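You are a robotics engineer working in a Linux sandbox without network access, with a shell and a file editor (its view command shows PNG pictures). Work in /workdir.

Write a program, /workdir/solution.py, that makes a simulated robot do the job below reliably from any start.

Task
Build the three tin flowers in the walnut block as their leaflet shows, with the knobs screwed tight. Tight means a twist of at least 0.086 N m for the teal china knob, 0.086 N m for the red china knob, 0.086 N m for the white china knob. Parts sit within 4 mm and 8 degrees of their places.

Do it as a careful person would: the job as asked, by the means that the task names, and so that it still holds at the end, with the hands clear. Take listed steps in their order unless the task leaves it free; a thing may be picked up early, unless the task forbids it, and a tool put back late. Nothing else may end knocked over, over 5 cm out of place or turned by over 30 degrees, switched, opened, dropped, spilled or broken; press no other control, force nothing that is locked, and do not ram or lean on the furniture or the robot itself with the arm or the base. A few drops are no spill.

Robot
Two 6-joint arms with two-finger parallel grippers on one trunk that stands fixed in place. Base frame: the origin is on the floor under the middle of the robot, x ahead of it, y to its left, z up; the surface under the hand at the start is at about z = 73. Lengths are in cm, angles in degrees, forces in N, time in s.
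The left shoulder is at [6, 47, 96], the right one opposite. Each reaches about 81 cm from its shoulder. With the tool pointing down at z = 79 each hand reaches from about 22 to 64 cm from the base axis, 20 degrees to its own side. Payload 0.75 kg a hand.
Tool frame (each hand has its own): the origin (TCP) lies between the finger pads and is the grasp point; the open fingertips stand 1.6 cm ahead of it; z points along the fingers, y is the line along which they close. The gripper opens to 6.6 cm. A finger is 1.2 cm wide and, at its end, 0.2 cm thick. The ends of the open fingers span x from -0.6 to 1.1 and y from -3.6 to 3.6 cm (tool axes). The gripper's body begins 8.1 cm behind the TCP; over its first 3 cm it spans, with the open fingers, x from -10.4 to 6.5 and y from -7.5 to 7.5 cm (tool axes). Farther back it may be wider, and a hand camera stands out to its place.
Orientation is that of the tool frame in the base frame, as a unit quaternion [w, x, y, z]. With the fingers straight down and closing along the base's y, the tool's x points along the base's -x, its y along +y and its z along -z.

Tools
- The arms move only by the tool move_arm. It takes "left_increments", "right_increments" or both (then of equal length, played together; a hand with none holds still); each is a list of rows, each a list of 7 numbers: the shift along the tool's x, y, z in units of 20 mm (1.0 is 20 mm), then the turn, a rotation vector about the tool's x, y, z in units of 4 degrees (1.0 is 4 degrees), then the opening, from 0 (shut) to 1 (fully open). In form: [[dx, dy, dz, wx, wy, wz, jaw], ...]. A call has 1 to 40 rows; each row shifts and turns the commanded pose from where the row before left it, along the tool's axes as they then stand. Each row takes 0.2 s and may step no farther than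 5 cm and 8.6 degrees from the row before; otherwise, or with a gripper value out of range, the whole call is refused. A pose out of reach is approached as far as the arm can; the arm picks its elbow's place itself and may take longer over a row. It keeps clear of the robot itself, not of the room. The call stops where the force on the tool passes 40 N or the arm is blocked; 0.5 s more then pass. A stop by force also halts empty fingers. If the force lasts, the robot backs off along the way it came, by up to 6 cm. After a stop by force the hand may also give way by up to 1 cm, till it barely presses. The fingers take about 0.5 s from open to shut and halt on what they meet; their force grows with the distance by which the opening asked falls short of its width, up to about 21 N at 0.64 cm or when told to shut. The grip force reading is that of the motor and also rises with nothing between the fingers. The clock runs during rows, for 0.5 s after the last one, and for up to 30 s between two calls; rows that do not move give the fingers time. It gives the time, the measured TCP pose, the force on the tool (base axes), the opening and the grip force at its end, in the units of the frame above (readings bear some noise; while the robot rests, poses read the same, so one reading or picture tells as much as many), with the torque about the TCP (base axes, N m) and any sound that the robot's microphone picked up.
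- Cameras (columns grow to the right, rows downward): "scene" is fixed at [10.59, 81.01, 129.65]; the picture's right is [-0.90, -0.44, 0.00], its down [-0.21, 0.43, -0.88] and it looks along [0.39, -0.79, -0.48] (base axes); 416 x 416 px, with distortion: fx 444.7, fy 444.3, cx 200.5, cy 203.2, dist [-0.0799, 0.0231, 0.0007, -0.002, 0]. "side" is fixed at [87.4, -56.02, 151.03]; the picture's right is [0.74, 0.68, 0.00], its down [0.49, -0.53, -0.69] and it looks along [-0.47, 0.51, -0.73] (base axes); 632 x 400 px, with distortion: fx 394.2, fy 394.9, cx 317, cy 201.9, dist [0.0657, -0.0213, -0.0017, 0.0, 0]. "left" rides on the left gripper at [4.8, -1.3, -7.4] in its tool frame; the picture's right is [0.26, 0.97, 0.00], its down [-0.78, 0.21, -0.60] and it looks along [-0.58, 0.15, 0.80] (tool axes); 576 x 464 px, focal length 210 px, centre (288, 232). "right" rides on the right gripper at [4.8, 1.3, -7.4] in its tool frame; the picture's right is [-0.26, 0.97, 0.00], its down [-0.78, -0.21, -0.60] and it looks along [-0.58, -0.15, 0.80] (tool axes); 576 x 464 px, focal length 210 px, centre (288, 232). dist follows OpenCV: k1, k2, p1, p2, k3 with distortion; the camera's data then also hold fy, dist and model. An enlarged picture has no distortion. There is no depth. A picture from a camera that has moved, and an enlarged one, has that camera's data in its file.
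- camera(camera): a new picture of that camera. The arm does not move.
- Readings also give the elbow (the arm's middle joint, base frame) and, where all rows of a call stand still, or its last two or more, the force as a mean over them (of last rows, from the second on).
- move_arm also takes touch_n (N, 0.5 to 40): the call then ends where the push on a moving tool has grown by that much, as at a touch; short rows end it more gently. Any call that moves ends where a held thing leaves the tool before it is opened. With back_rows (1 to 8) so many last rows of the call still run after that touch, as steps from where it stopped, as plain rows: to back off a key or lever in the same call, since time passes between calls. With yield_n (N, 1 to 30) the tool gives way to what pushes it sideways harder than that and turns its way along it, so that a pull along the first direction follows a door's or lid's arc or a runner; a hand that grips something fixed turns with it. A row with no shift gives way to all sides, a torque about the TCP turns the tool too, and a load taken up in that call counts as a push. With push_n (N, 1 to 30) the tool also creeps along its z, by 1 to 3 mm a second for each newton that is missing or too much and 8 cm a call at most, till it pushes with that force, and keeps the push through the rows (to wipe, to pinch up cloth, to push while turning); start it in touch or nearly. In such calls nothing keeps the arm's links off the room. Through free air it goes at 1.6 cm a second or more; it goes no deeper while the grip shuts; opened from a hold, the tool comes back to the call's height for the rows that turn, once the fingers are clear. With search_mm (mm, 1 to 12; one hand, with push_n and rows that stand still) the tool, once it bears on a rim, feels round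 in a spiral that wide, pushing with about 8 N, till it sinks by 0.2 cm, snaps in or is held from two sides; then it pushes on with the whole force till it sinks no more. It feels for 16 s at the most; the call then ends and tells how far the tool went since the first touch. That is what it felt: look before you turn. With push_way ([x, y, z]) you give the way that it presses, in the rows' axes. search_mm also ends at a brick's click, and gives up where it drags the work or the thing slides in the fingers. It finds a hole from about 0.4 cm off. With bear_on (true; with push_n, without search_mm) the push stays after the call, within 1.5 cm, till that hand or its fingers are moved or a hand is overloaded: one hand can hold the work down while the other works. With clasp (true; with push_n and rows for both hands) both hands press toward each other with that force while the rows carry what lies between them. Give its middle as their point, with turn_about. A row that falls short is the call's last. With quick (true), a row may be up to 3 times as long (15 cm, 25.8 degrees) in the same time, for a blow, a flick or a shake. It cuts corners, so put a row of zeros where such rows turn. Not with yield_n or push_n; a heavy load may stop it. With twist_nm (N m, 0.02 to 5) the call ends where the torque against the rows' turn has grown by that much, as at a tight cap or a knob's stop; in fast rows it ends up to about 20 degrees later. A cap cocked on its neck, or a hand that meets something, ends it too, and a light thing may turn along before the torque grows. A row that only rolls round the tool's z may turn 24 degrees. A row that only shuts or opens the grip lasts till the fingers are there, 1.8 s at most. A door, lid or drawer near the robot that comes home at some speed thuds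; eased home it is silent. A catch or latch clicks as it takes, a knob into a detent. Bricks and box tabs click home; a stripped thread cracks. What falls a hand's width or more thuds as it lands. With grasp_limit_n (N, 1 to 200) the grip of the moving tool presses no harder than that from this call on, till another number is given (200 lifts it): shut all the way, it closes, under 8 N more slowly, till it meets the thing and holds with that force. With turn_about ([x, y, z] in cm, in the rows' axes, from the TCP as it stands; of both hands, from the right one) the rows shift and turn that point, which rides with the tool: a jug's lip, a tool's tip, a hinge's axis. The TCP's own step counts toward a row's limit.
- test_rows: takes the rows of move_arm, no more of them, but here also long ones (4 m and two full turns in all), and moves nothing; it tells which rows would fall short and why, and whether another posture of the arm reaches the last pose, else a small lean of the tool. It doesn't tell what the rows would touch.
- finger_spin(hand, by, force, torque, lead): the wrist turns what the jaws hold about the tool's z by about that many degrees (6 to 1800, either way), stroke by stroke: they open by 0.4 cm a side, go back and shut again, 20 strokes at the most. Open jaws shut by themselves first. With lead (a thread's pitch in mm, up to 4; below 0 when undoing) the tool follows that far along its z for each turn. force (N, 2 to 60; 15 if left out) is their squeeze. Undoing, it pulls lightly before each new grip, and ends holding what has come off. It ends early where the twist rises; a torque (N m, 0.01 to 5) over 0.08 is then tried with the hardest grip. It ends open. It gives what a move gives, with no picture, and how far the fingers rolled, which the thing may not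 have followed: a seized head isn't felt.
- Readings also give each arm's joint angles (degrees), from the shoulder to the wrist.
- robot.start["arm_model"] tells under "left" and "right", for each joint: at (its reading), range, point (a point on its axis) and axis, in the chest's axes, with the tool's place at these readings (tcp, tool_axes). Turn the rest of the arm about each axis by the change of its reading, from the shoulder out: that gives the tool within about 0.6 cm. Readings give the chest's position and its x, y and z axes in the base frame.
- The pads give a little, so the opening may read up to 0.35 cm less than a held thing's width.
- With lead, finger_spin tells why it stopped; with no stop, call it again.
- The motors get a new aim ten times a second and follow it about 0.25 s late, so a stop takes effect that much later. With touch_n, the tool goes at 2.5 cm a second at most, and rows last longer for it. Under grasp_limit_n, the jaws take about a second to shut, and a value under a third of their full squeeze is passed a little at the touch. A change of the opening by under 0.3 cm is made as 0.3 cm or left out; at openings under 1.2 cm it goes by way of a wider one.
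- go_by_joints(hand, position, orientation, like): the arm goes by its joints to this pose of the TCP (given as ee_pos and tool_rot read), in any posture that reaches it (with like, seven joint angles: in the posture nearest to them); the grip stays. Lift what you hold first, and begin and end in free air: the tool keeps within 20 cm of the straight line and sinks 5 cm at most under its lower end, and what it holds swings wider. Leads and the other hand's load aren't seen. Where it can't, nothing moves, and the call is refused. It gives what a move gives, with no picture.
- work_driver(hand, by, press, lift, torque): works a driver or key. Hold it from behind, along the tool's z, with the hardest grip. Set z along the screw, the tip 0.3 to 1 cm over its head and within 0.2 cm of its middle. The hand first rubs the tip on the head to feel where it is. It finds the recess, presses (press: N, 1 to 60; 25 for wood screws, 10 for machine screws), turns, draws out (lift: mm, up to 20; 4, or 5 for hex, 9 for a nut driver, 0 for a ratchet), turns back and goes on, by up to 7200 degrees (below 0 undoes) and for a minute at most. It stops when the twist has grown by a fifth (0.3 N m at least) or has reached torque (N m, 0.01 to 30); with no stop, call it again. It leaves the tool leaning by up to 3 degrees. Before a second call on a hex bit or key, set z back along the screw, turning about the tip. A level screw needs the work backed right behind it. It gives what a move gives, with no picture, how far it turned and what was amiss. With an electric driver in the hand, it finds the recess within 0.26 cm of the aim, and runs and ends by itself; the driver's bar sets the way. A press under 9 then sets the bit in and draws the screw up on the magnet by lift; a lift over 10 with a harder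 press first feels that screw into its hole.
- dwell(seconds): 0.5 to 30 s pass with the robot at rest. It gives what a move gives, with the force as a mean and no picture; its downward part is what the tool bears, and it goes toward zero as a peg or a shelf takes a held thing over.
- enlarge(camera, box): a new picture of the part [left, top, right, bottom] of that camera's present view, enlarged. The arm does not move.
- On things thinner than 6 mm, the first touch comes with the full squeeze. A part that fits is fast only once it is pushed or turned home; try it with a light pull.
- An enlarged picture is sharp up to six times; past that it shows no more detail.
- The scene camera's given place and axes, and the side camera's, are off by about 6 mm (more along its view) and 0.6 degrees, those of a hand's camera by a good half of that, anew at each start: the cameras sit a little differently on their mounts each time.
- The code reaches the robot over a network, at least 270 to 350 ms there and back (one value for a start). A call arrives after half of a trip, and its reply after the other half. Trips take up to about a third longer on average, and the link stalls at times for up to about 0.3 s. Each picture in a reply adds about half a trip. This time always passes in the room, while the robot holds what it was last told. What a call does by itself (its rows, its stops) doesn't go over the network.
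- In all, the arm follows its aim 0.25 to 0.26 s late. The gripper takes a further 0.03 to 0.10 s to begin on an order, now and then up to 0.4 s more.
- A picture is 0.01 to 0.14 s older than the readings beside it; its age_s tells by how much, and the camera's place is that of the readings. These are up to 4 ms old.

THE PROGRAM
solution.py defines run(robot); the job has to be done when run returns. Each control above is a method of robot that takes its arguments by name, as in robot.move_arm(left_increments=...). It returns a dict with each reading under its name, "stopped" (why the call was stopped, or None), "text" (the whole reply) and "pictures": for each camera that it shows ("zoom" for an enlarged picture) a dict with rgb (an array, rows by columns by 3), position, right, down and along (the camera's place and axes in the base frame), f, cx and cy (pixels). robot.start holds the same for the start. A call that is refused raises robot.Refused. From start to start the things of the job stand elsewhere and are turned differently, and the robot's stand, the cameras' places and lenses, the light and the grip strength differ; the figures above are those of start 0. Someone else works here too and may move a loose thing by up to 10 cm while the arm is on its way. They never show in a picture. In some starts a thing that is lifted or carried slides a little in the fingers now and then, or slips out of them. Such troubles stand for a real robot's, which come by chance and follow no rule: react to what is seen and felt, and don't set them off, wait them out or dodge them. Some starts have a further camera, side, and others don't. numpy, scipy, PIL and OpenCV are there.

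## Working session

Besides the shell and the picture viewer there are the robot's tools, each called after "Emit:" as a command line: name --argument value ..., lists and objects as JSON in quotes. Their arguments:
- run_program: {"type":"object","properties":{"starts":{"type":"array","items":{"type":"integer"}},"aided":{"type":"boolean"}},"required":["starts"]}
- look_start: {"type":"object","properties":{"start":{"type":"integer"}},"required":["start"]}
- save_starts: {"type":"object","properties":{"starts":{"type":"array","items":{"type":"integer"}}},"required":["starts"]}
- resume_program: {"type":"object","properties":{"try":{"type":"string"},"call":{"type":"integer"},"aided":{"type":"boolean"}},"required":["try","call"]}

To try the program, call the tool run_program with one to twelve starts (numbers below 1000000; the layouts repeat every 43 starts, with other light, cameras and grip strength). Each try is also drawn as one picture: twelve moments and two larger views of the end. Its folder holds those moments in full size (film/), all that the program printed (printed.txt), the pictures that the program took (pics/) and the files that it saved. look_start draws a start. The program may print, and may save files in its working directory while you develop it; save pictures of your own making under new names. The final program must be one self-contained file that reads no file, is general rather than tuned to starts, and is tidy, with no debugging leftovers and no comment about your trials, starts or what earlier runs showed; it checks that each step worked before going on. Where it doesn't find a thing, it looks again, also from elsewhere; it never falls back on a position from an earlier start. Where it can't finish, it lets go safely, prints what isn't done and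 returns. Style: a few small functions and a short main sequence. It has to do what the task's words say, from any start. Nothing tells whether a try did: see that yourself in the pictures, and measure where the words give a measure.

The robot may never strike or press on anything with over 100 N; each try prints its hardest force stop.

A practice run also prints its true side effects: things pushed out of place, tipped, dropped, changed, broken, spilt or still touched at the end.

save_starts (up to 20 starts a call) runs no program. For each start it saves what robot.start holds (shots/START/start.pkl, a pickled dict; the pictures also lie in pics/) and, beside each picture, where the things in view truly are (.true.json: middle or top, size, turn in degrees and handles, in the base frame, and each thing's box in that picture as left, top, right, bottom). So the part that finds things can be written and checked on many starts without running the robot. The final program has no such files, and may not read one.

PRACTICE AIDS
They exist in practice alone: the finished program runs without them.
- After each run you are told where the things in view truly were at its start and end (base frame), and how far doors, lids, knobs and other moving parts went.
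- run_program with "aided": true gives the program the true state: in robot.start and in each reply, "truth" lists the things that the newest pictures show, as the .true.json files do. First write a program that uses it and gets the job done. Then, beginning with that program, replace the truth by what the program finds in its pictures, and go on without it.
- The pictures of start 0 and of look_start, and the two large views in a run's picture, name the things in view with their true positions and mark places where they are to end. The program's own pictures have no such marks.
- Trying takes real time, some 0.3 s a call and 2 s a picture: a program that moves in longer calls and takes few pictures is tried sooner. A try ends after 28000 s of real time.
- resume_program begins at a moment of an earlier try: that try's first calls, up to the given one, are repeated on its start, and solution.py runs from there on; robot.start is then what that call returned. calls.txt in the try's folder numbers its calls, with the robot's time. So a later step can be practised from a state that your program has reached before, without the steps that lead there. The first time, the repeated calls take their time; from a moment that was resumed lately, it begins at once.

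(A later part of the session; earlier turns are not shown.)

```bash
cd /workdir; wc -l src/*.py exp/*.py; cat build.sh; cat src/a_base.py src/b_arm.py
```

```text
    93 src/a_base.py
   129 src/b_arm.py
   174 src/c_shapes.py
   125 src/d_view.py
    80 src/e_calib.py
    73 src/f_fit.py
   186 src/g_find.py
   174 src/h_plan.py
   219 src/i_survey.py
   385 src/k_skills.py
    75 src/l_screw.py
    41 src/m_main.py
    14 exp/collect.py
    51 exp/common.py
    57 exp/dbg.py
    16 exp/drag.py
    33 exp/k3.py
    14 exp/k4.py
    22 exp/k5.py
    27 exp/knob.py
    12 exp/knob2.py
    11 exp/m1.py
    21 exp/show.py
    19 exp/stems.py
    15 exp/survey.py
    19 exp/t1.py
    31 exp/thread.py
    15 exp/tr.py
  2131 total
#!/bin/sh
# build.sh [extra...]  -> solution.py
cat src/[a-y]_*.py "$@" > solution.py
from functools import cached_property, lru_cache
from operator import itemgetter

import cv2
import numpy as np
from scipy import ndimage
from scipy.spatial import cKDTree
from scipy.spatial.transform import Rotation

UP = np.array([0.0, 0.0, 1.0])


class Trouble(Exception):
    """A step did not work out."""


# ---------------------------------------------------------------- geometry (cm, degrees, 4 x 4 poses)

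def turn(vector):
    """Rotation matrix of a rotation vector."""
    return cv2.Rodrigues(np.radians(np.asarray(vector, float)))[0]


def turn_of(matrix):
    return Rotation.from_matrix(matrix).as_rotvec(degrees=True)


def euler(axes, *angles):
    """Rotation matrices of turns about these axes, one after the other."""
    angles = np.stack(np.broadcast_arrays(*angles), -1)
    matrices = Rotation.from_euler(axes, angles.reshape(-1, len(axes)), degrees=True).as_matrix()
    return matrices.reshape(angles.shape[:-1] + (3, 3))


def yawed(angle):
    return euler("Z", angle)


def pointing(heading, lean=0.0):
    """Tool orientation: fingers down, then leant toward the heading, with the camera behind them."""
    return euler("ZY", heading, 180 - np.asarray(lean))


def frame(position=(0, 0, 0), rotation=np.eye(3)):
    pose = np.zeros(np.broadcast_shapes(np.shape(position)[:-1], np.shape(rotation)[:-2]) + (4, 4))
    pose[..., :3, :3], pose[..., :3, 3], pose[..., 3, 3] = rotation, position, 1
    return pose


inverse = np.linalg.inv


def apply(pose, points):
    """Points given in a pose's frame (or, as a list, in each of many poses' frames), as seen from outside it."""
    moved = np.asarray(points) @ np.swapaxes(pose[..., :3, :3], -1, -2)
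    return moved + (pose[..., None, :3, 3] if np.ndim(points) > 1 else pose[..., :3, 3])


def shifted(pose, shift):
    return frame(pose[..., :3, 3] + shift, pose[..., :3, :3])


def grid(*axes):
    return np.stack(np.meshgrid(*axes, indexing="ij"), -1)


def heading_of(vector):
    return np.degrees(np.arctan2(vector[..., 1], vector[..., 0]))


def tilt_of(pose):
    """Angle between a pose's z axis and the upward direction."""
    return np.degrees(np.arccos(np.clip(pose[..., 2, 2], -1, 1)))


def wrap(angle, period=360.0):
    return (angle + period / 2) % period - period / 2


def length(vector):
    return np.linalg.norm(vector, axis=-1)


def unit(vector):
    return vector / (length(vector)[..., None] + 1e-12)


def between(start, end, step=3.0, angle=6.0):
    """Evenly spaced poses after start, up to end."""
    shift, twist = end[:3, 3] - start[:3, 3], turn_of(start[:3, :3].T @ end[:3, :3])
    count = int(max(length(shift) / step, length(twist) / angle)) + 1
    return np.array([frame(start[:3, 3] + shift * s, start[:3, :3] @ turn(twist * s))
                     for s in np.arange(1, count + 1) / count])


# ---------------------------------------------------------------- arms

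class Arm:
    """An arm's kinematics, the errors of its readings, and moves that allow for sag and friction."""

    FRICTION = np.array([0.14, 1.05, 0.42, 0.13, 0.17, 0.13])  # how far a joint trails its aim
    LIMITS = np.array([[-150, -95, 33, -120, 18, -168], [150, 67, 160, 120, 121, 168]])
    TOOL = turn([0, 90, 0])

    def __init__(self, robot, side):
        self.robot, self.side, self.sign = robot, side, 1 if side == "left" else -1
        model = robot.start["arm_model"][side]
        points = np.array([model["point"][k] for k in (1, 3, 5)] + [model["tcp"]]) + robot.start["chest position"]
        links = np.diff(points, axis=0)
        self.shoulder, (self.upper, self.fore, self.hand) = points[0], length(links)
        self.crank = model["at"][3] - np.degrees(np.arccos(unit(links[0]) @ unit(links[1])))
        self.offsets, self.base, self.mount = np.zeros(6), np.eye(4), np.eye(4)  # found by calibration
        self.jaw, self.parked, self.mishaps = 1.0, False, []  # mishaps: tool poses at which a step went wrong
        self.part, self.load = None, None  # what it holds, and that part's pose in the tool frame
        self.read(robot.start)
        self.aim = self.joints + self.sag(self.joints)

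    def elbow(self, joints):
        waist, upper = np.radians(joints[..., 0]), np.radians(joints[..., 1] + self.crank)
        way = np.stack([np.cos(waist) * np.sin(upper), np.sin(waist) * np.sin(upper), np.cos(upper)], -1)
        return self.shoulder + self.upper * way

    @staticmethod
    def forearm(joints):
        return euler("ZY", joints[..., 0], joints[..., 1] + joints[..., 2] - 90)

    def forward(self, joints):
        forearm = self.forearm(joints)
        tool = forearm @ euler("XYX", *np.moveaxis(joints, -1, 0)[3:]) @ self.TOOL
        return frame(self.elbow(joints) + self.fore * forearm[..., 0] + self.hand * tool[..., 2], tool)

    def backward(self, pose):
        wrist = pose[..., :3, 3] - self.hand * pose[..., :3, 2] - self.shoulder
        cosine = (length(wrist) ** 2 - self.upper ** 2 - self.fore ** 2) / (2 * self.upper * self.fore)
        bend = np.arccos(np.clip(cosine, -1, 1))
        upper = (np.arctan2(length(wrist[..., :2]), wrist[..., 2])
                 - np.arctan2(self.fore * np.sin(bend), self.upper + self.fore * np.cos(bend)))
        joints = np.stack([heading_of(wrist), np.degrees(upper) - self.crank, np.degrees(bend) + self.crank], -1)
        hand = np.swapaxes(self.forearm(joints), -1, -2) @ pose[..., :3, :3] @ self.TOOL.T
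        wrist = (np.arctan2(hand[..., 1, 0], -hand[..., 2, 0]), np.arccos(np.clip(hand[..., 0, 0], -1, 1)),
                 np.arctan2(hand[..., 0, 1], hand[..., 0, 2]))
        return np.concatenate([joints, np.degrees(np.stack(wrist, -1))], -1)

    def tool(self, joints):
        """The tool's true pose at these joint readings."""
        return self.base @ self.forward(joints + self.offsets)

    def solve(self, pose):
        """The joint readings at which the tool truly has this pose."""
        return self.backward(inverse(self.base) @ pose) - self.offsets

    def slack(self, joints):
        """Degrees left to the nearest joint limit."""
        return np.minimum(joints - self.LIMITS[0], self.LIMITS[1] - joints).min(-1)

    def sag(self, joints):
        reach = length(self.forward(joints)[..., :2, 3] - self.shoulder[:2])
        return np.multiply.outer(reach - 5, [0, -0.035, 0, 0, 0, 0]) + [0, 0, -0.3, 0, 0, 0]

    def read(self, reply):
        self.reply = reply
        rotation = Rotation.from_quat(np.roll(reply[self.side + "_tool_rot"], -1)).as_matrix()
        self.joints = self.backward(frame(reply[self.side + "_ee_pos"], rotation))
        self.width = reply[self.side + "_grip_width"]

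    @property
    def pose(self):
        return self.tool(self.joints)

    def sweep(self, start, end):
        """Joint readings evenly spaced after start, up to end."""
        poses = self.forward(np.linspace(start, end, 9))
        turns = turn_of(np.swapaxes(poses[:-1, :3, :3], 1, 2) @ poses[1:, :3, :3])
        count = int(8 * max(length(np.diff(poses[:, :3, 3], axis=0)).max() / 3.5, length(turns).max() / 7)) + 1
        return np.linspace(start, end, count + 1)[1:]

    def send(self, aims, **options):
        """Command these joint aims, as steps of the tool from the last aim."""
        rows, last = [], self.forward(self.aim)
        for target in self.forward(np.array(aims)):
            for pose in between(last, target, 4.9, 8.4):
                step, last = inverse(last) @ pose, pose
                rows.append([*step[:3, 3] / 2, *turn_of(step[:3, :3]) / 4, self.jaw])
        self.aim = np.array(aims[-1])
        for first in range(0, len(rows), 40):
            batch = np.array(rows[first:first + 40]).tolist()
            self.read(self.robot.move_arm(**{self.side + "_increments": batch}, **options))
            if self.reply["stopped"]:
                self.aim = self.joints + self.sag(self.joints)
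                if "twist_nm" in options and "torque grew" in self.reply["stopped"]:
                    return
                raise Trouble(self.reply["stopped"])

    def follow(self, path, free=True):
        """Go through these joint readings, each joint aimed ahead by its friction. Free: it is to touch nothing."""
        way, last, aims = np.zeros(6), self.joints.copy(), []
        for joints, sag in zip(path, self.sag(path)):
            moving = np.abs(joints - last) > 0.05
            way[moving], last[moving] = np.sign(joints - last)[moving], joints[moving]
            aims.append(joints + sag + way * self.FRICTION)
        self.send(aims + [aims[-1]] * 2 + [aims[-1] - way * self.FRICTION])
        if free:
            miss = path[-1] - self.joints
            self.aim -= miss - np.clip(miss, -0.3, 0.3) * np.where(way, 0.6, 1)

    def line(self, pose, step=3.0, free=True):
        self.follow(self.solve(between(self.pose, pose, step)), free)

    def settle(self, pose, point=(0, 0, 0), within=0.06, tries=4):
        """Correct until a point that rides with the tool lies within so much of its place, sideways."""
        for _ in range(tries):
            miss = apply(self.pose, point) - apply(pose, point)
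            if length(miss[:2]) < within and abs(miss[2]) < 0.2:
                return
            self.line(pose)
        if length(apply(self.pose, point) - apply(pose, point)) > 0.8:
            raise Trouble("the hand does not get to its place")

    def grip(self, opening, *onward, **options):
        """Set the jaws to an opening, then go on to these joint aims, if any."""
        self.jaw = float(np.clip(opening / 6.6, 0, 1))
        self.send([self.aim, self.aim, *onward], **options)
```

```bash
cd /workdir; cat src/k_skills.py
```

```text
# ---------------------------------------------------------------- measuring at close range

def measure_load(arm, view, spread):
    """Correct the pose of the held part in the hand, also if it has swung, spun or slid between the pads."""
    shape, pads, before = arm.part.shape, arm.pose @ frame(PAD), arm.pose @ arm.load
    swings = pads @ frame(rotation=euler("Y", np.arange(-60, 61, 10))) @ inverse(pads)
    slides = frame(np.outer(np.arange(-3, 1.1, 0.5), UP)) if shape.height > 3 else SPINS[[1, 2, -1, -2]]
    pose, share = fit(shape, before, [view], spread, pads)
    for _ in range(2):
        if share < 0.68:
            wider = best_fit(shape, [*swings @ pose, *pose @ slides], [view], [0.3, 0.1, 0.3, 3, 5, 8], pads)[0]
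            pose, share = max((pose, share), fit(shape, wider, [view], spread, pads), key=share_of)
    note("   held", arm.part.name, share, off(before, pose), views=[view], fits=[(shape, pose)])
    if share < 0.58:
        raise Trouble(f"the {arm.part.name} does not lie in the hand as it should")
    arm.load = inverse(arm.pose) @ pose


def measure_base(job, base, view, slack, load=()):
    """Correct the pose of the block or of a stem, which may be off by about this slack."""
    if base is job.block:
        starts, spread, others = [base.pose], [slack, slack, 0.01, 0.01, 0.01, 5 * slack], job.solids(base)
    else:
        starts, spread, others = [base.pose, base.goal], [slack, slack, 0.01, 0.2, 0.2, 0.01], job.near(base.goal[:3, 3], base)
    pose, share = best_fit(base.shape, starts, [view], spread, others=[*others, *load])
    if share < 0.65:
        starts = shifted(starts[-1], grid(*[np.array([-2.5, 0, 2.5]) * slack] * 2, [0]).reshape(-1, 3))
        pose, share = best_fit(base.shape, [pose, *starts], [view], spread, others=[*others, *load])
    note("   base", base.name, share, off(base.pose, pose), views=[view], fits=[(base.shape, pose)])
    if share < 0.47:
        raise Trouble(f"the {base.name} is not where it should be")
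    job.update(base, pose)


def inspect(job, part, views):
    """Measure how a part sits on its base; it counts as mounted only if the views show it there."""
    others = job.near(part.goal[:3, 3], part)
    if part.base is job.block:
        spread, starts = [0.07, 0.07, 0.2, 0.3, 0.3, 0.01], [part.goal]
    else:
        spread, starts = [0.07, 0.07, 0.15, 1, 1, 7], part.goal @ SPINS[:len(SPINS) // symmetry(part.shape)]
    if part.shape is KNOB:
        starts = np.r_[starts, shifted(starts, -UP * THREAD)]
    pose, share = best_fit(part.shape, starts, views, spread, others=others)
    part.mounted = share > 0.55
    if part.mounted:
        job.update(part, pose)
    note("   sits", part.name, share, part.mounted and misfit(part), views=views, fits=[(part.shape, pose)])
    return part.mounted


def misfit(part):
    """How high a mounted part is over its seat, and by what angle it is turned from it."""
    error = inverse(part.goal) @ part.pose
    return error[2, 3], 0 if part.shape in ROUND else wrap(heading_of(error[:3, 0]), 360 / part.shape.fold)


def check_seat(job, arm, part):
    """Inspect a part from where the hand is, and from elsewhere if it does not show."""
    if not inspect(job, part, [zoom(arm, apply(part.goal, part.shape.corners), 1.5)]):
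        if not inspect(job, part, look_at(job, part.shape, part.goal, 2)):
            raise Trouble(f"the {part.name} is not on its seat")


# ---------------------------------------------------------------- taking up and setting down

def close_on(arm, tool, thickness):
    """From a little way back, bring the open fingers to a pose and shut them on something this thick."""
    arm.line(backed(tool, 1.5))
    arm.line(tool, 1)
    arm.settle(tool, PAD)
    note("   at", apply(arm.pose, PAD) - apply(tool, PAD))
    arm.grip(0)
    arm.grip(0)
    note("   width", arm.width)
    if not -0.6 < arm.width - thickness < 0.3:
        raise Trouble("the fingers did not close on the part as they should")


def let_go(arm, opening):
    """Open the fingers and draw them back."""
    arm.part = None
    arm.grip(opening)
    arm.line(within_reach(arm, backed(arm.pose, 4)))


def pick(job, arm, part, index):
    """Take a loose part up with one of its grasps."""
    grasps, openings, _ = grasps_of(part.shape)
    opening, tool = openings[index[0], 0, 0], part.pose @ grasps[index]
    note("pick", part.name, arm.side, part.pose[:3, 3], "tilt", tilt_of(part.pose), "lean", LEANS[index[1]], "az", HEADINGS[index[2]])
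    travel(job, arm, backed(off_ground(tool, opening), 4), opening)
    views, others = [zoom(arm, apply(part.pose, part.shape.corners), 1.2)], job.near(part.pose[:3, 3], part) + job.fixtures[:1]
    pose, share = fit_lying(part.shape, part.pose, views, others, 0.25)
    note("   seen", share, off(part.pose, pose), views=views, fits=[(part.shape, pose)])
    if share < 0.45:
        raise Trouble(f"the {part.name} is not where it was")
    part.pose = pose
    tools = pose @ SPINS @ grasps[index]
    tool = off_ground(max(tools, key=lambda other: np.sum(other[:3, :3] * tool[:3, :3])), opening)
    close_on(arm, tool, HOLDS[part.shape][index[0]][1])
    arm.part, arm.load, arm.opening = part, inverse(arm.pose) @ pose, opening
    arm.line(shifted(arm.pose, UP * 3), 1)
    measure_load(arm, zoom(arm, apply(arm.pose @ arm.load, part.shape.corners), 0.8), [0.15, 0.1, 0.1, 1.5, 2, 5])


def free_spot(job, part, arms):
    """A spot with room around it, handy for these arms."""
    spots = GROUND[::3, ::3].reshape(-1, 3)
    spots = spots[(room(spots, [(MAT_RIM, frame())]) > 4) & (np.abs(spots[:, 0]) < 14) & (np.abs(spots[:, 1]) < 46)]
    space = room(spots, job.solids(part) + job.fixtures + job.reserved)
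    costs = (7.5 - space).clip(0) ** 2 / 3 + 0.03 * length(spots - part.pose[:3, 3])
    for arm in arms:
        costs += (np.abs(length((spots - apply(arm.base, arm.shoulder))[:, :2]) - 43) - 7).clip(0) ** 2 / 60
    return spots[costs.argmin()] + UP * floor(spots[costs.argmin()])


def set_down(job, arm, spot):
    """Put the held part down at a spot: upright if the arm can, else so that it will be easier to take up."""
    part, poses = arm.part, resting(arm.part.shape, arm.load, spot)
    tools = poses @ inverse(arm.load)
    outward = poses[..., :3, 2] @ unit((spot - apply(arm.base, arm.shoulder)) * [1, 1, 0])
    costs = handling(arm, tools, arm.opening, job.obstacles()) + untidiness(part.shape, LEANS[:, None]) + 2 * outward
    turning = np.abs(arm.solve(tools)[..., 5] - arm.joints[5]) / 400
    index = cheapest([(arm, costs + turning)])[1]
    note("set down", part.name, spot, LEANS[index[0]], costs[index])
    tool = off_ground(tools[index], arm.opening)
    travel(job, arm, shifted(tool, UP * 2))
    arm.line(shifted(tool, UP * -0.1), 0.5, free=False)
    part.pose = arm.pose @ arm.load
    part.pose = frame([*part.pose[:2, 3], poses[index][2, 3] - 0.05], poses[index][:3, :3])
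    let_go(arm, arm.opening)
    return LEANS[index[0]] == 0


def picking(job, part):
    """For each arm, the cost of taking a part up with each of its grasps."""
    grasps, openings, costs = grasps_of(part.shape)
    tree = job.obstacles(part)
    return {arm: handling(arm, part.pose @ grasps, openings, tree) + costs for arm in job.arms}


def staging(job, part, arm, spot):
    """For each grasp, the cost of setting a part down at a spot."""
    grasps, openings, _ = grasps_of(part.shape)
    costs = handling(arm, frame(spot) @ grasps, openings, job.obstacles(part)).min(2, keepdims=True)
    return np.min([np.roll(costs, round(tilt / 7.5), 1) + untidiness(part.shape, tilt) for tilt in LEANS], 0)


def shift_part(job, part, options):
    """Move a part by the cheapest of these options: an arm and a spot, with the cost of each grasp."""
    (arm, spot), index = cheapest(options)
    pick(job, arm, part, index)
    if not set_down(job, arm, spot) and not examine(job, part):
        raise Trouble(f"the {part.name} is not where it was set down")


# ---------------------------------------------------------------- bringing the block within reach

FINGERTIP = np.array([0.63, 0, 1.67])
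# Tool poses in the block's frame, with the fingertips at the mouths of two neighbouring holes.
PINCHES = frame(grid([-3.6, 3.6], [0], [3.8]), pointing(np.array([[-90], [90]]), np.array([20, 30, 40]))) @ frame(-FINGERTIP)


def working_place(job):
    """A place for the block, across the near side of the mat, where each stem lies straight under one of the hands."""
    x, y, _ = np.mean([apply(arm.base, arm.shoulder) for arm in job.arms], 0)
    yaw = 90 * np.sign(job.block.pose[1, 0] + 1e-9)
    return frame([max(x + 26, 5.7 - MAT_SIDES[0]), y - 3, 0], yawed(yaw))


def in_the_way(job, place):
    """A part that lies where the block is to pass or to stand; None if there is none."""
    for part in job.parts:
        if part.pose is not None and not part.mounted:
            corners = apply(part.pose, part.shape.corners)
            if room(corners, job.reserved).min() < 1.5 or room(corners, [(BLOCK, place)]).min() < 3:
                return part


def pinch_holes(arm, tool):
    """Press the fingertips into two holes of the block and shut them; True if they have a hold."""
    arm.line(shifted(tool, UP * 0.8))
    arm.settle(shifted(tool, UP * 0.8), FINGERTIP)
    arm.line(shifted(tool, UP * -1.1), 0.3, free=False)
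    note("   pinch", apply(arm.pose, FINGERTIP) - apply(tool, FINGERTIP), arm.reply[arm.side + "_force"])
    if apply(arm.pose, FINGERTIP)[2] < apply(tool, FINGERTIP)[2] - 0.1:
        arm.grip(0)
    note("   width", arm.width, apply(arm.pose, FINGERTIP) - apply(tool, FINGERTIP))
    return 5 < arm.width < 6.3


def drag_block(job, place):
    """Pinch the block by two of its holes, and slide it as far toward a place as one arm can."""
    path, tree = between(job.block.pose, place, 2, 6), job.obstacles(job.block)
    way = [backed(job.block.pose @ PINCHES, 4), job.block.pose @ PINCHES] + [pose @ PINCHES for pose in path]
    short = np.linspace(20, 0, len(path)).reshape(-1, 1, 1, 1) + np.array([0.8, 0, 0])
    arm, (last, *index) = cheapest((arm, effort(arm, way, 6.6, tree)[2:] + short) for arm in job.arms)
    pinch = PINCHES[tuple(index)]
    note("drag", arm.side, last, len(path), index)
    travel(job, arm, shifted(job.block.pose @ pinch, UP * 4), 6.6)
    measure_base(job, job.block, zoom(arm, [apply(job.block.pose @ pinch, FINGERTIP)], 7), 0.3)
    if pinch_holes(arm, job.block.pose @ pinch):
        try:
            arm.follow(arm.solve(shifted(between(job.block.pose, path[last], 0.8, 2) @ pinch, UP * -1.1)), free=False)
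        except Trouble as trouble:
            print("The block was let go early:", trouble)
        reached = arm.pose @ inverse(pinch)
        note("   dragged", off(path[last], reached), arm.width, arm.reply[arm.side + "_force"])
        job.update(job.block, frame(reached[:3, 3] * [1, 1, 0], yawed(heading_of(reached[:3, 0]))))
    else:
        arm.mishaps.append(arm.pose)
    arm.grip(6.6)
    arm.line(within_reach(arm, shifted(arm.pose, UP * 7)))
    measure_base(job, job.block, snap(arm), 0.4)


def bring_block(job):
    place = working_place(job)
    for _ in range(20):
        if length(apply(job.block.pose, BLOCK.corners) - apply(place, BLOCK.corners)).max() < 2.2:
            job.reserved = []
            return
        job.reserved = [(BLOCK, pose) for pose in (job.block.pose, *between(job.block.pose, place, 3, 10))]
        part = in_the_way(job, place)
        if part is None:
            drag_block(job, place)
            continue
        spots = {arm: free_spot(job, part, [arm]) for arm in job.arms}
        shift_part(job, part, [((arm, spots[arm]), costs + staging(job, part, arm, spots[arm]))
                               for arm, costs in picking(job, part).items()])
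    raise Trouble("the block does not get to its place")


# ---------------------------------------------------------------- mounting a part

def by_symmetry(shape, costs):
    """The least of the costs of all grasps that hold a part alike."""
    return np.tile(costs.reshape(*costs.shape[:2], symmetry(shape), -1).min(2), symmetry(shape))


def ways_to_fetch(job, part, mounts):
    """Options for a loose part, with each grasp's cost: an arm, and a spot to set it down at first, or None."""
    grasps, openings, unwilling = grasps_of(part.shape)
    picks, tree = picking(job, part), job.obstacles(part)
    options = [((arm, None), picks[arm] + mounts[arm]) for arm in job.arms]
    if min(costs.min() for _, costs in options) > 2.5:
        for arm in job.arms:
            for taker in job.arms:
                if np.isfinite(picks[arm].min() + mounts[taker].min()):
                    spot = free_spot(job, part, [arm, taker])
                    onward = (handling(taker, frame(spot) @ grasps, openings, tree) + unwilling + mounts[taker]).min()
                    options.append(((arm, spot), picks[arm] + staging(job, part, arm, spot) + onward + 1.5))
    note("fetch", part.name, [(arm.side, spot is None, costs.min()) for (arm, spot), costs in options], [m.min() for m in mounts.values()])
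    return options


def fetch(job, part):
    """Get a part, or a like one, into a hand that can mount it, by way of a free spot if it must be gripped anew."""
    grasps, openings, _ = grasps_of(part.shape)
    tree = job.obstacles(part)
    mounts = {arm: by_symmetry(part.shape, mounting(arm, part, part.goal @ grasps, openings, tree).min(0)) for arm in job.arms}
    for _ in range(5):
        ways = {other: ways_to_fetch(job, other, mounts) for other in job.parts
                if (other.shape, other.paint) == (part.shape, part.paint) and other.pose is not None and not other.mounted}
        if not ways:
            raise Trouble(f"the {part.name} is not in sight")
        best = min(ways, key=lambda other: min(costs.min() for _, costs in ways[other]))
        part.pose, best.pose = best.pose, part.pose
        (arm, spot), index = cheapest(ways[best])
        if spot is None:
            pick(job, arm, part, index)
            return arm
        shift_part(job, part, ways[best])
    raise Trouble(f"the {part.name} cannot be brought into a good grasp")


def choose_seat(job, arm):
    """Of the turns at which the held part sits right, the handiest: its seat so turned, and the height of letting go."""
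    part = arm.part
    spins = SPINS if part.shape in ROUND else SPINS[::len(SPINS) // part.shape.fold]
    tools = part.goal @ spins @ inverse(arm.load)
    costs = mounting(arm, part, tools, arm.opening, job.obstacles())
    level, spin = cheapest([(arm, costs + np.abs(arm.solve(tools)[:, 5] - arm.joints[5]) / 600)])[1]
    note("   seat", costs[level, spin], "release", release_heights(part)[level], "heading", heading_of(-tools[spin, :3, 0]))
    return part.seat @ spins[spin], release_heights(part)[level]


def over_seat(arm, seat, height):
    """The tool pose at which the held part is at a height over its seat."""
    return arm.part.base.pose @ seat @ frame(UP * height) @ inverse(arm.load)


def line_up(job, arm):
    """With the held part standing off its base, measure where both truly are; True if the part is upright."""
    part, held = arm.part, arm.pose @ arm.load
    view = zoom(arm, np.r_[apply(held, part.shape.corners), apply(part.goal, [[0, 0, 0], [0, 0, part.entry]])], 1.2)
    measure_load(arm, view, [0.1, 0.05, 0.05, 1, 1.5, 3])
    held = arm.pose @ arm.load
    measure_base(job, part.base, view, 0.15, [(part.shape, held)])
    return tilt_of(held) < 7


def lifts_flower(job, arm, rise):
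    """Whether the flower has risen with the held knob, as it does once the thread has caught."""
    tin = next(part for part in job.parts if part.base is arm.part.base and part.shape is TIN)
    views, others = [zoom(arm, apply(tin.pose, TIN.corners), 2)], [(KNOB, arm.pose @ arm.load)]
    stayed, risen = (fit(TIN, shifted(tin.pose, UP * z), views, [0.15, 0.15, 0.15, 2, 2, 4], others=others) for z in (0, rise))
    note("   lifts?", rise, stayed[1], risen[1], off(tin.pose, stayed[0]), off(tin.pose, risen[0]), views=views, fits=[(TIN, max(stayed, risen, key=share_of)[0])])
    return max(stayed, risen, key=share_of)[0][2, 3] > tin.pose[2, 3] + rise / 2


def engage(job, arm, seat):
    """Bring the held part over its base and press it on lightly; True if it went on, else it is lifted off."""
    part, foot = arm.part, arm.load[:3, 3]
    tool = over_seat(arm, seat, part.entry)
    arm.line(shifted(tool, UP * 1.5))
    arm.line(shifted(tool, UP * 0.5))
    arm.settle(shifted(tool, UP * 0.5), foot)
    above = apply(arm.pose, foot) - apply(tool, foot)
    for depth in (0.8, 1.2):
        arm.line(shifted(tool, UP * -depth), 0.3, free=False)
        sunk = (apply(tool, foot) - apply(arm.pose, foot))[2]
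        note("   engage", above, apply(arm.pose, foot) - apply(tool, foot), arm.reply[arm.side + "_force"], arm.width)
        if sunk > min(0.62 * depth, 0.75 * part.entry):
            return True
        if sunk < 0.25:
            break
    pressed = arm.pose
    arm.line(shifted(pressed, UP * 1.2))
    if part.shape is KNOB and lifts_flower(job, arm, (arm.pose - pressed)[2, 3]):
        return True
    arm.mishaps.append(tool)
    arm.line(shifted(tool, UP * 2))
    return False


def press_home(job, arm, seat, height):
    """Lead the held part down to a height over its seat, let go, and check that it is there."""
    part, tool = arm.part, over_seat(arm, seat, height - 0.1)
    arm.line(tool, 0.6, free=False)
    note("   home", apply(arm.pose, arm.load[:3, 3]) - apply(tool, arm.load[:3, 3]), arm.reply[arm.side + "_force"], arm.width, arm.joints)
    part.pose, part.mounted = part.goal, True
    let_go(arm, arm.opening)
    check_seat(job, arm, part)


def mount(job, arm):
    """Lead the held part into its hole or over its stem."""
    for _ in range(5):
        seat, height = choose_seat(job, arm)
        travel(job, arm, stand_off(over_seat(arm, seat, arm.part.entry)))
        if line_up(job, arm) and engage(job, arm, seat):
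            return press_home(job, arm, seat, height)
    raise Trouble(f"the {arm.part.name} does not go on")


def adjust(job, part):
    """Grip a mounted part again, if an arm can, to turn it right and press it home."""
    grasps, openings, unwilling = grasps_of(part.shape)
    tools, tree = part.pose @ grasps, job.obstacles(part)
    way = [tools, backed(tools, 1.5), backed(tools, 4)]
    options = [(arm, effort(arm, way, openings, tree)[-1] + unwilling) for arm in job.arms]
    note("adjust", part.name, [costs.min() for _, costs in options])
    if min(costs.min() for _, costs in options) < 9:
        arm, index = cheapest(options)
        arm.opening = openings[index[0], 0, 0]
        travel(job, arm, backed(tools[index], 4), arm.opening)
        check_seat(job, arm, part)
        pose = max(part.pose @ SPINS, key=lambda spun: np.trace((spun @ grasps[index])[:3, :3].T @ tools[index][:3, :3]))
        close_on(arm, pose @ grasps[index], HOLDS[part.shape][index[0]][1])
        arm.part, arm.load = part, inverse(arm.pose) @ part.pose
        spin = heading_of((inverse(part.goal) @ part.pose)[:3, 0]) - misfit(part)[1]
        press_home(job, arm, part.seat @ frame(rotation=yawed(spin)), 0)


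def add_part(job, part):
    if not part.mounted:
        mount(job, fetch(job, part))
    for _ in range(2):
        height, angle = misfit(part)
        if height > 0.35 or abs(angle) > 3:
            adjust(job, part)
```

```bash
cd /workdir; cat src/l_screw.py src/m_main.py exp/dbg.py exp/m1.py
```

```text
# ---------------------------------------------------------------- screwing a knob tight

KNOB_GRIP, KNOB_OPENING = 2.2, 3.4  # the TCP's height over a knob that has just caught its thread; the open jaws' width
TWIST = 0.15  # N m beyond the wrist's own friction, well over the 0.086 that count as tight
ROLL = np.eye(6)[5]  # of the joints, the one that rolls the tool


def choose_stroke(job, knob):
    """The arm and the tool pose over a knob from which the wrist can roll far, and by what angle."""
    tools, rolls = frame(apply(knob.goal, UP * KNOB_GRIP), pointing(HEADINGS)), np.arange(0, 151, 7.5)[:, None]
    way, tree, options = [shifted(tools, UP * 4), *tools @ frame(rotation=yawed(rolls))], job.obstacles(knob), []
    for arm in job.arms:
        costs = effort(arm, way, KNOB_OPENING, tree)[1:] + 150 / (rolls + 1e-3)
        options.append((arm, np.where(arm.solve(tools)[:, 5] + rolls < arm.LIMITS[1, 5] - 5, costs, np.inf)))
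    arm, (roll, heading) = cheapest(options)
    note("stroke", knob.name, arm.side, HEADINGS[heading], rolls[roll], [costs.min() for _, costs in options])
    return arm, tools[heading], rolls[roll, 0]


def straddle(job, arm, knob, tool):
    """Look just where a knob is, and lower the open jaws around it; gives the tool pose so corrected."""
    travel(job, arm, shifted(tool, UP * 4), KNOB_OPENING)
    check_seat(job, arm, knob)
    tool = shifted(tool, (knob.pose - knob.goal)[:3, 3] * [1, 1, 0])
    travel(job, arm, shifted(tool, UP * 4), KNOB_OPENING)
    arm.line(shifted(tool, UP))
    arm.line(tool, 1)
    arm.settle(tool)
    return tool


def screw(job, knob):
    """Turn a knob stroke by stroke, till two strokes running are stopped by its twist."""
    arm, tool, stroke = choose_stroke(job, knob)
    tool, stops = straddle(job, arm, knob, tool), 0
    for _ in range(int(3000 / stroke)):
        start = arm.aim.copy()
        arm.grip(0, start + ROLL * stroke, twist_nm=TWIST)
        stops = stops + 1 if arm.reply["stopped"] else 0
        note("   turn", _, stops, arm.joints[5] - start[5], arm.reply[arm.side + "_torque"][2], arm.width, arm.pose[:3, 3] - tool[:3, 3])
        if stops == 2 or arm.width < 2:
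            break
        arm.grip(KNOB_OPENING, start)
        arm.settle(tool, within=0.13)
    let_go(arm, KNOB_OPENING)
    check_seat(job, arm, knob)
    if stops < 2 or misfit(knob)[0] > 0.3 - THREAD:
        raise Trouble(f"the {knob.name} is not screwed down")


def turned_by(job, knob):
    """The angles by which the leaves and the tin under a knob are turned from where the leaflet has them."""
    parts, angles = [part for part in job.parts if part.base is knob.base and part.shape in (SLEEVE, TIN)], []
    for part in parts:
        views, others = look_at(job, *part.solid, 2 if part.shape is SLEEVE else 1), job.near(part.goal[:3, 3], part)
        starts = part.pose @ frame(rotation=yawed(np.array([0, -part.lead, -2 * part.lead])))
        part.pose, share = best_fit(part.shape, starts, views, [0.1, 0.1, 0.1, 1, 1, 4], others=others)
        angles.append(misfit(part)[1] + part.lead)
        note("   turned", part.name, share, angles[-1], views=views, fits=[part.solid])
    return np.array(angles)


def square_up(job, knob):
    """Turn a finished flower by its knob, within the play of its stem, till its parts stand as they should."""
    angles = turned_by(job, knob)
    if np.abs(angles).max() > 4.5:
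        arm, tool, stroke = choose_stroke(job, knob)
        straddle(job, arm, knob, tool @ frame(rotation=yawed(stroke / 2)))
        arm.grip(0)
        arm.send([arm.aim + ROLL * np.clip((angles.min() + angles.max()) / 2, -5, 5) * 1.2], twist_nm=TWIST / 2)
        let_go(arm, KNOB_OPENING)
        if np.abs(turned_by(job, knob)).max() > 8:
            print(f"Not done: the parts under the {knob.name} are turned too far")


# ---------------------------------------------------------------- main sequence

def build(job, part):
    add_part(job, part)
    if part.shape is KNOB:
        screw(job, part)
        square_up(job, part)


def recover(job):
    """Free the hands: set down what is still held, and see whether what slipped out fell onto its seat."""
    for arm in [arm for arm in job.arms if not arm.parked]:
        part = arm.part
        arm.mishaps += [arm.pose] * 2
        if part and arm.width > 0.2 and not part.mounted:
            near_base = length((arm.pose @ arm.load - part.goal)[:2, 3]) < 1
            rise = (part.goal - arm.pose @ arm.load)[2, 3] + part.entry + 1.5 if near_base else 3
            arm.line(within_reach(arm, shifted(arm.pose, UP * max(rise, 1))), 1)
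            set_down(job, arm, free_spot(job, part, [arm]))
        else:
            let_go(arm, min(arm.width + 1.2, 6.6))
            if part:
                inspect(job, part, look_at(job, part.shape, part.goal, 2))


def persist(job, step, *arguments):
    """Do a step; after any trouble free the hands, look over the table again and try once more."""
    for arm in job.arms:
        arm.mishaps.clear()
    for attempt in range(5):
        try:
            if attempt and job.fixtures:
                recover(job)
                survey(job)
            return step(job, *arguments)
        except Trouble as trouble:
            print("Trouble:", trouble)
            note("TROUBLE", trouble, [(arm.side, arm.joints, arm.width) for arm in job.arms if not arm.parked])
    raise Trouble("too many tries")

import pickle,time,os
np.set_printoptions(precision=2,suppress=True,linewidth=200,legacy='1.25')
DBG=dict(n=0,calls=0,job=None)
def off(a,b):
    D=inverse(a)@b;return f'd{b[:3,3]-a[:3,3]} r{turn_of(D[:3,:3]).round(1)}'
def fmt(x):
    if isinstance(x,(float,np.floating)): return f'{x:.2f}'
    if isinstance(x,(list,tuple)): return '('+' '.join(map(fmt,x))+')'
    return str(x)
def note(*a,views=(),fits=(),survey_views=None,job=None):
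    if survey_views:
        Pk(open(f"job{DBG['calls']:04d}.pkl",'wb')).dump(job);pickle.dump([dumpv(v) for v in survey_views],open(f"survey{DBG['calls']:04d}.pkl",'wb'))
        a+=('block',job.block.pose[:3,3],heading_of(job.block.pose[:3,0]),'missing',[p.name for p in job.parts if p.pose is None],'tilted',[(p.name,round(float(tilt_of(p.pose)))) for p in job.parts if p.pose is not None and tilt_of(p.pose)>5])
    tag=''
    for v in views:
        im=np.clip(v.rgb*1.15,0,255).astype('u1')
        for shape,pose in fits:
            for x,y in v.project(apply(pose,shape.edges(apply(inverse(pose),v.pose[:3,3]))[0])):
                if abs(x)+abs(y)<9999: cv2.circle(im,(int(x*16),int(y*16)),14,(255,0,255),-1,cv2.LINE_AA,4)
        DBG['n']+=1;tag+=f" #{DBG['n']}";cv2.putText(im,f"{DBG['n']} "+' '.join(map(fmt,a[:3])).strip()[:40],(5,20),0,.6,(255,255,0),2);cv2.imwrite(f"v{DBG['n']:03d}.jpg",im[...,::-1])
        pickle.dump(dict(v=dumpv(v),fits=[(NAMES[s],p) for s,p in fits],pose=v.pose,tool=v.tool),open(f"v{DBG['n']:03d}.pkl",'wb'))
    print(f"[{DBG['calls']}]",*map(fmt,a),tag,file=open('log.txt','a'),flush=True)
NAMES={v:k for k,v in list(globals().items()) if isinstance(v,Shape)}
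def dumpv(v): return dict({k:x for k,x in v.__dict__.items() if k in('joints','width','focal','centre','size','in_tool')},side=v.arm.side,png=cv2.imencode('.jpg',v.rgb,[1,97])[1])
class Budget(Exception): pass
class Counting:
    def __init__(s,r): s.r=r;s.start=r.start;s.Refused=r.Refused
    def __getattr__(s,n):
        def f(**k):
            DBG['calls']+=1
            if DBG['calls']>DBG.get('budget',1e9): raise Budget()
            r=getattr(s.r,n)(**k);DBG['t']=r.get('t',DBG.get('t'))
            if 'truth' in r and r.get('pictures'): pickle.dump((DBG['calls'],r['truth']),open('truth.pkl','ab'))
            return r
        return f
class Pk(pickle.Pickler):
    def persistent_id(s,o):
        if isinstance(o,Shape): return NAMES.get(o)
        if isinstance(o,Counting): return 'robot'
        if isinstance(o,type) and o.__name__ in('Job','Part','Arm','View'): return o.__name__
    def reducer_override(s,o):
        if isinstance(o,(Job,Part,Arm,View)):
            d={k:x for k,x in o.__dict__.items() if k not in('paints','reply')}
            if isinstance(o,View): d={k:x for k,x in d.items() if k not in('rgb','fingers')}
            return object.__new__,(type(o),),d
        return NotImplemented
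def checkpoint(job,tag=''):
    Pk(open(f"job{DBG['calls']:04d}.pkl",'wb')).dump(job);note('== checkpoint',tag,f"cpu {time.process_time():.0f} t {DBG.get('t')}")
def restore(robot,run,call):
    class U(pickle.Unpickler):
        def persistent_load(s,n): return robot if n=='robot' else globals()[n]
    job=U(open(f'/workdir/runs/{run}/job{call:04d}.pkl','rb')).load();DBG['calls']=call
    if robot:
        for a in job.arms: a.read(robot.start)
    for a in job.arms: a.__dict__.setdefault('mishaps',[])
    return job
def run(robot):
    job=Job(Counting(robot));DBG['budget']=1500
    try:
        persist(job,survey);checkpoint(job,'survey')
        persist(job,bring_block);checkpoint(job,'block')
        for part in job.parts:
            persist(job,build,part);checkpoint(job,part.name)
        print('all done')
    except Trouble as t: print('Not done',t)
    except Budget: print('out of budget');return
    park(job,job.arms);checkpoint(job,'end')
```

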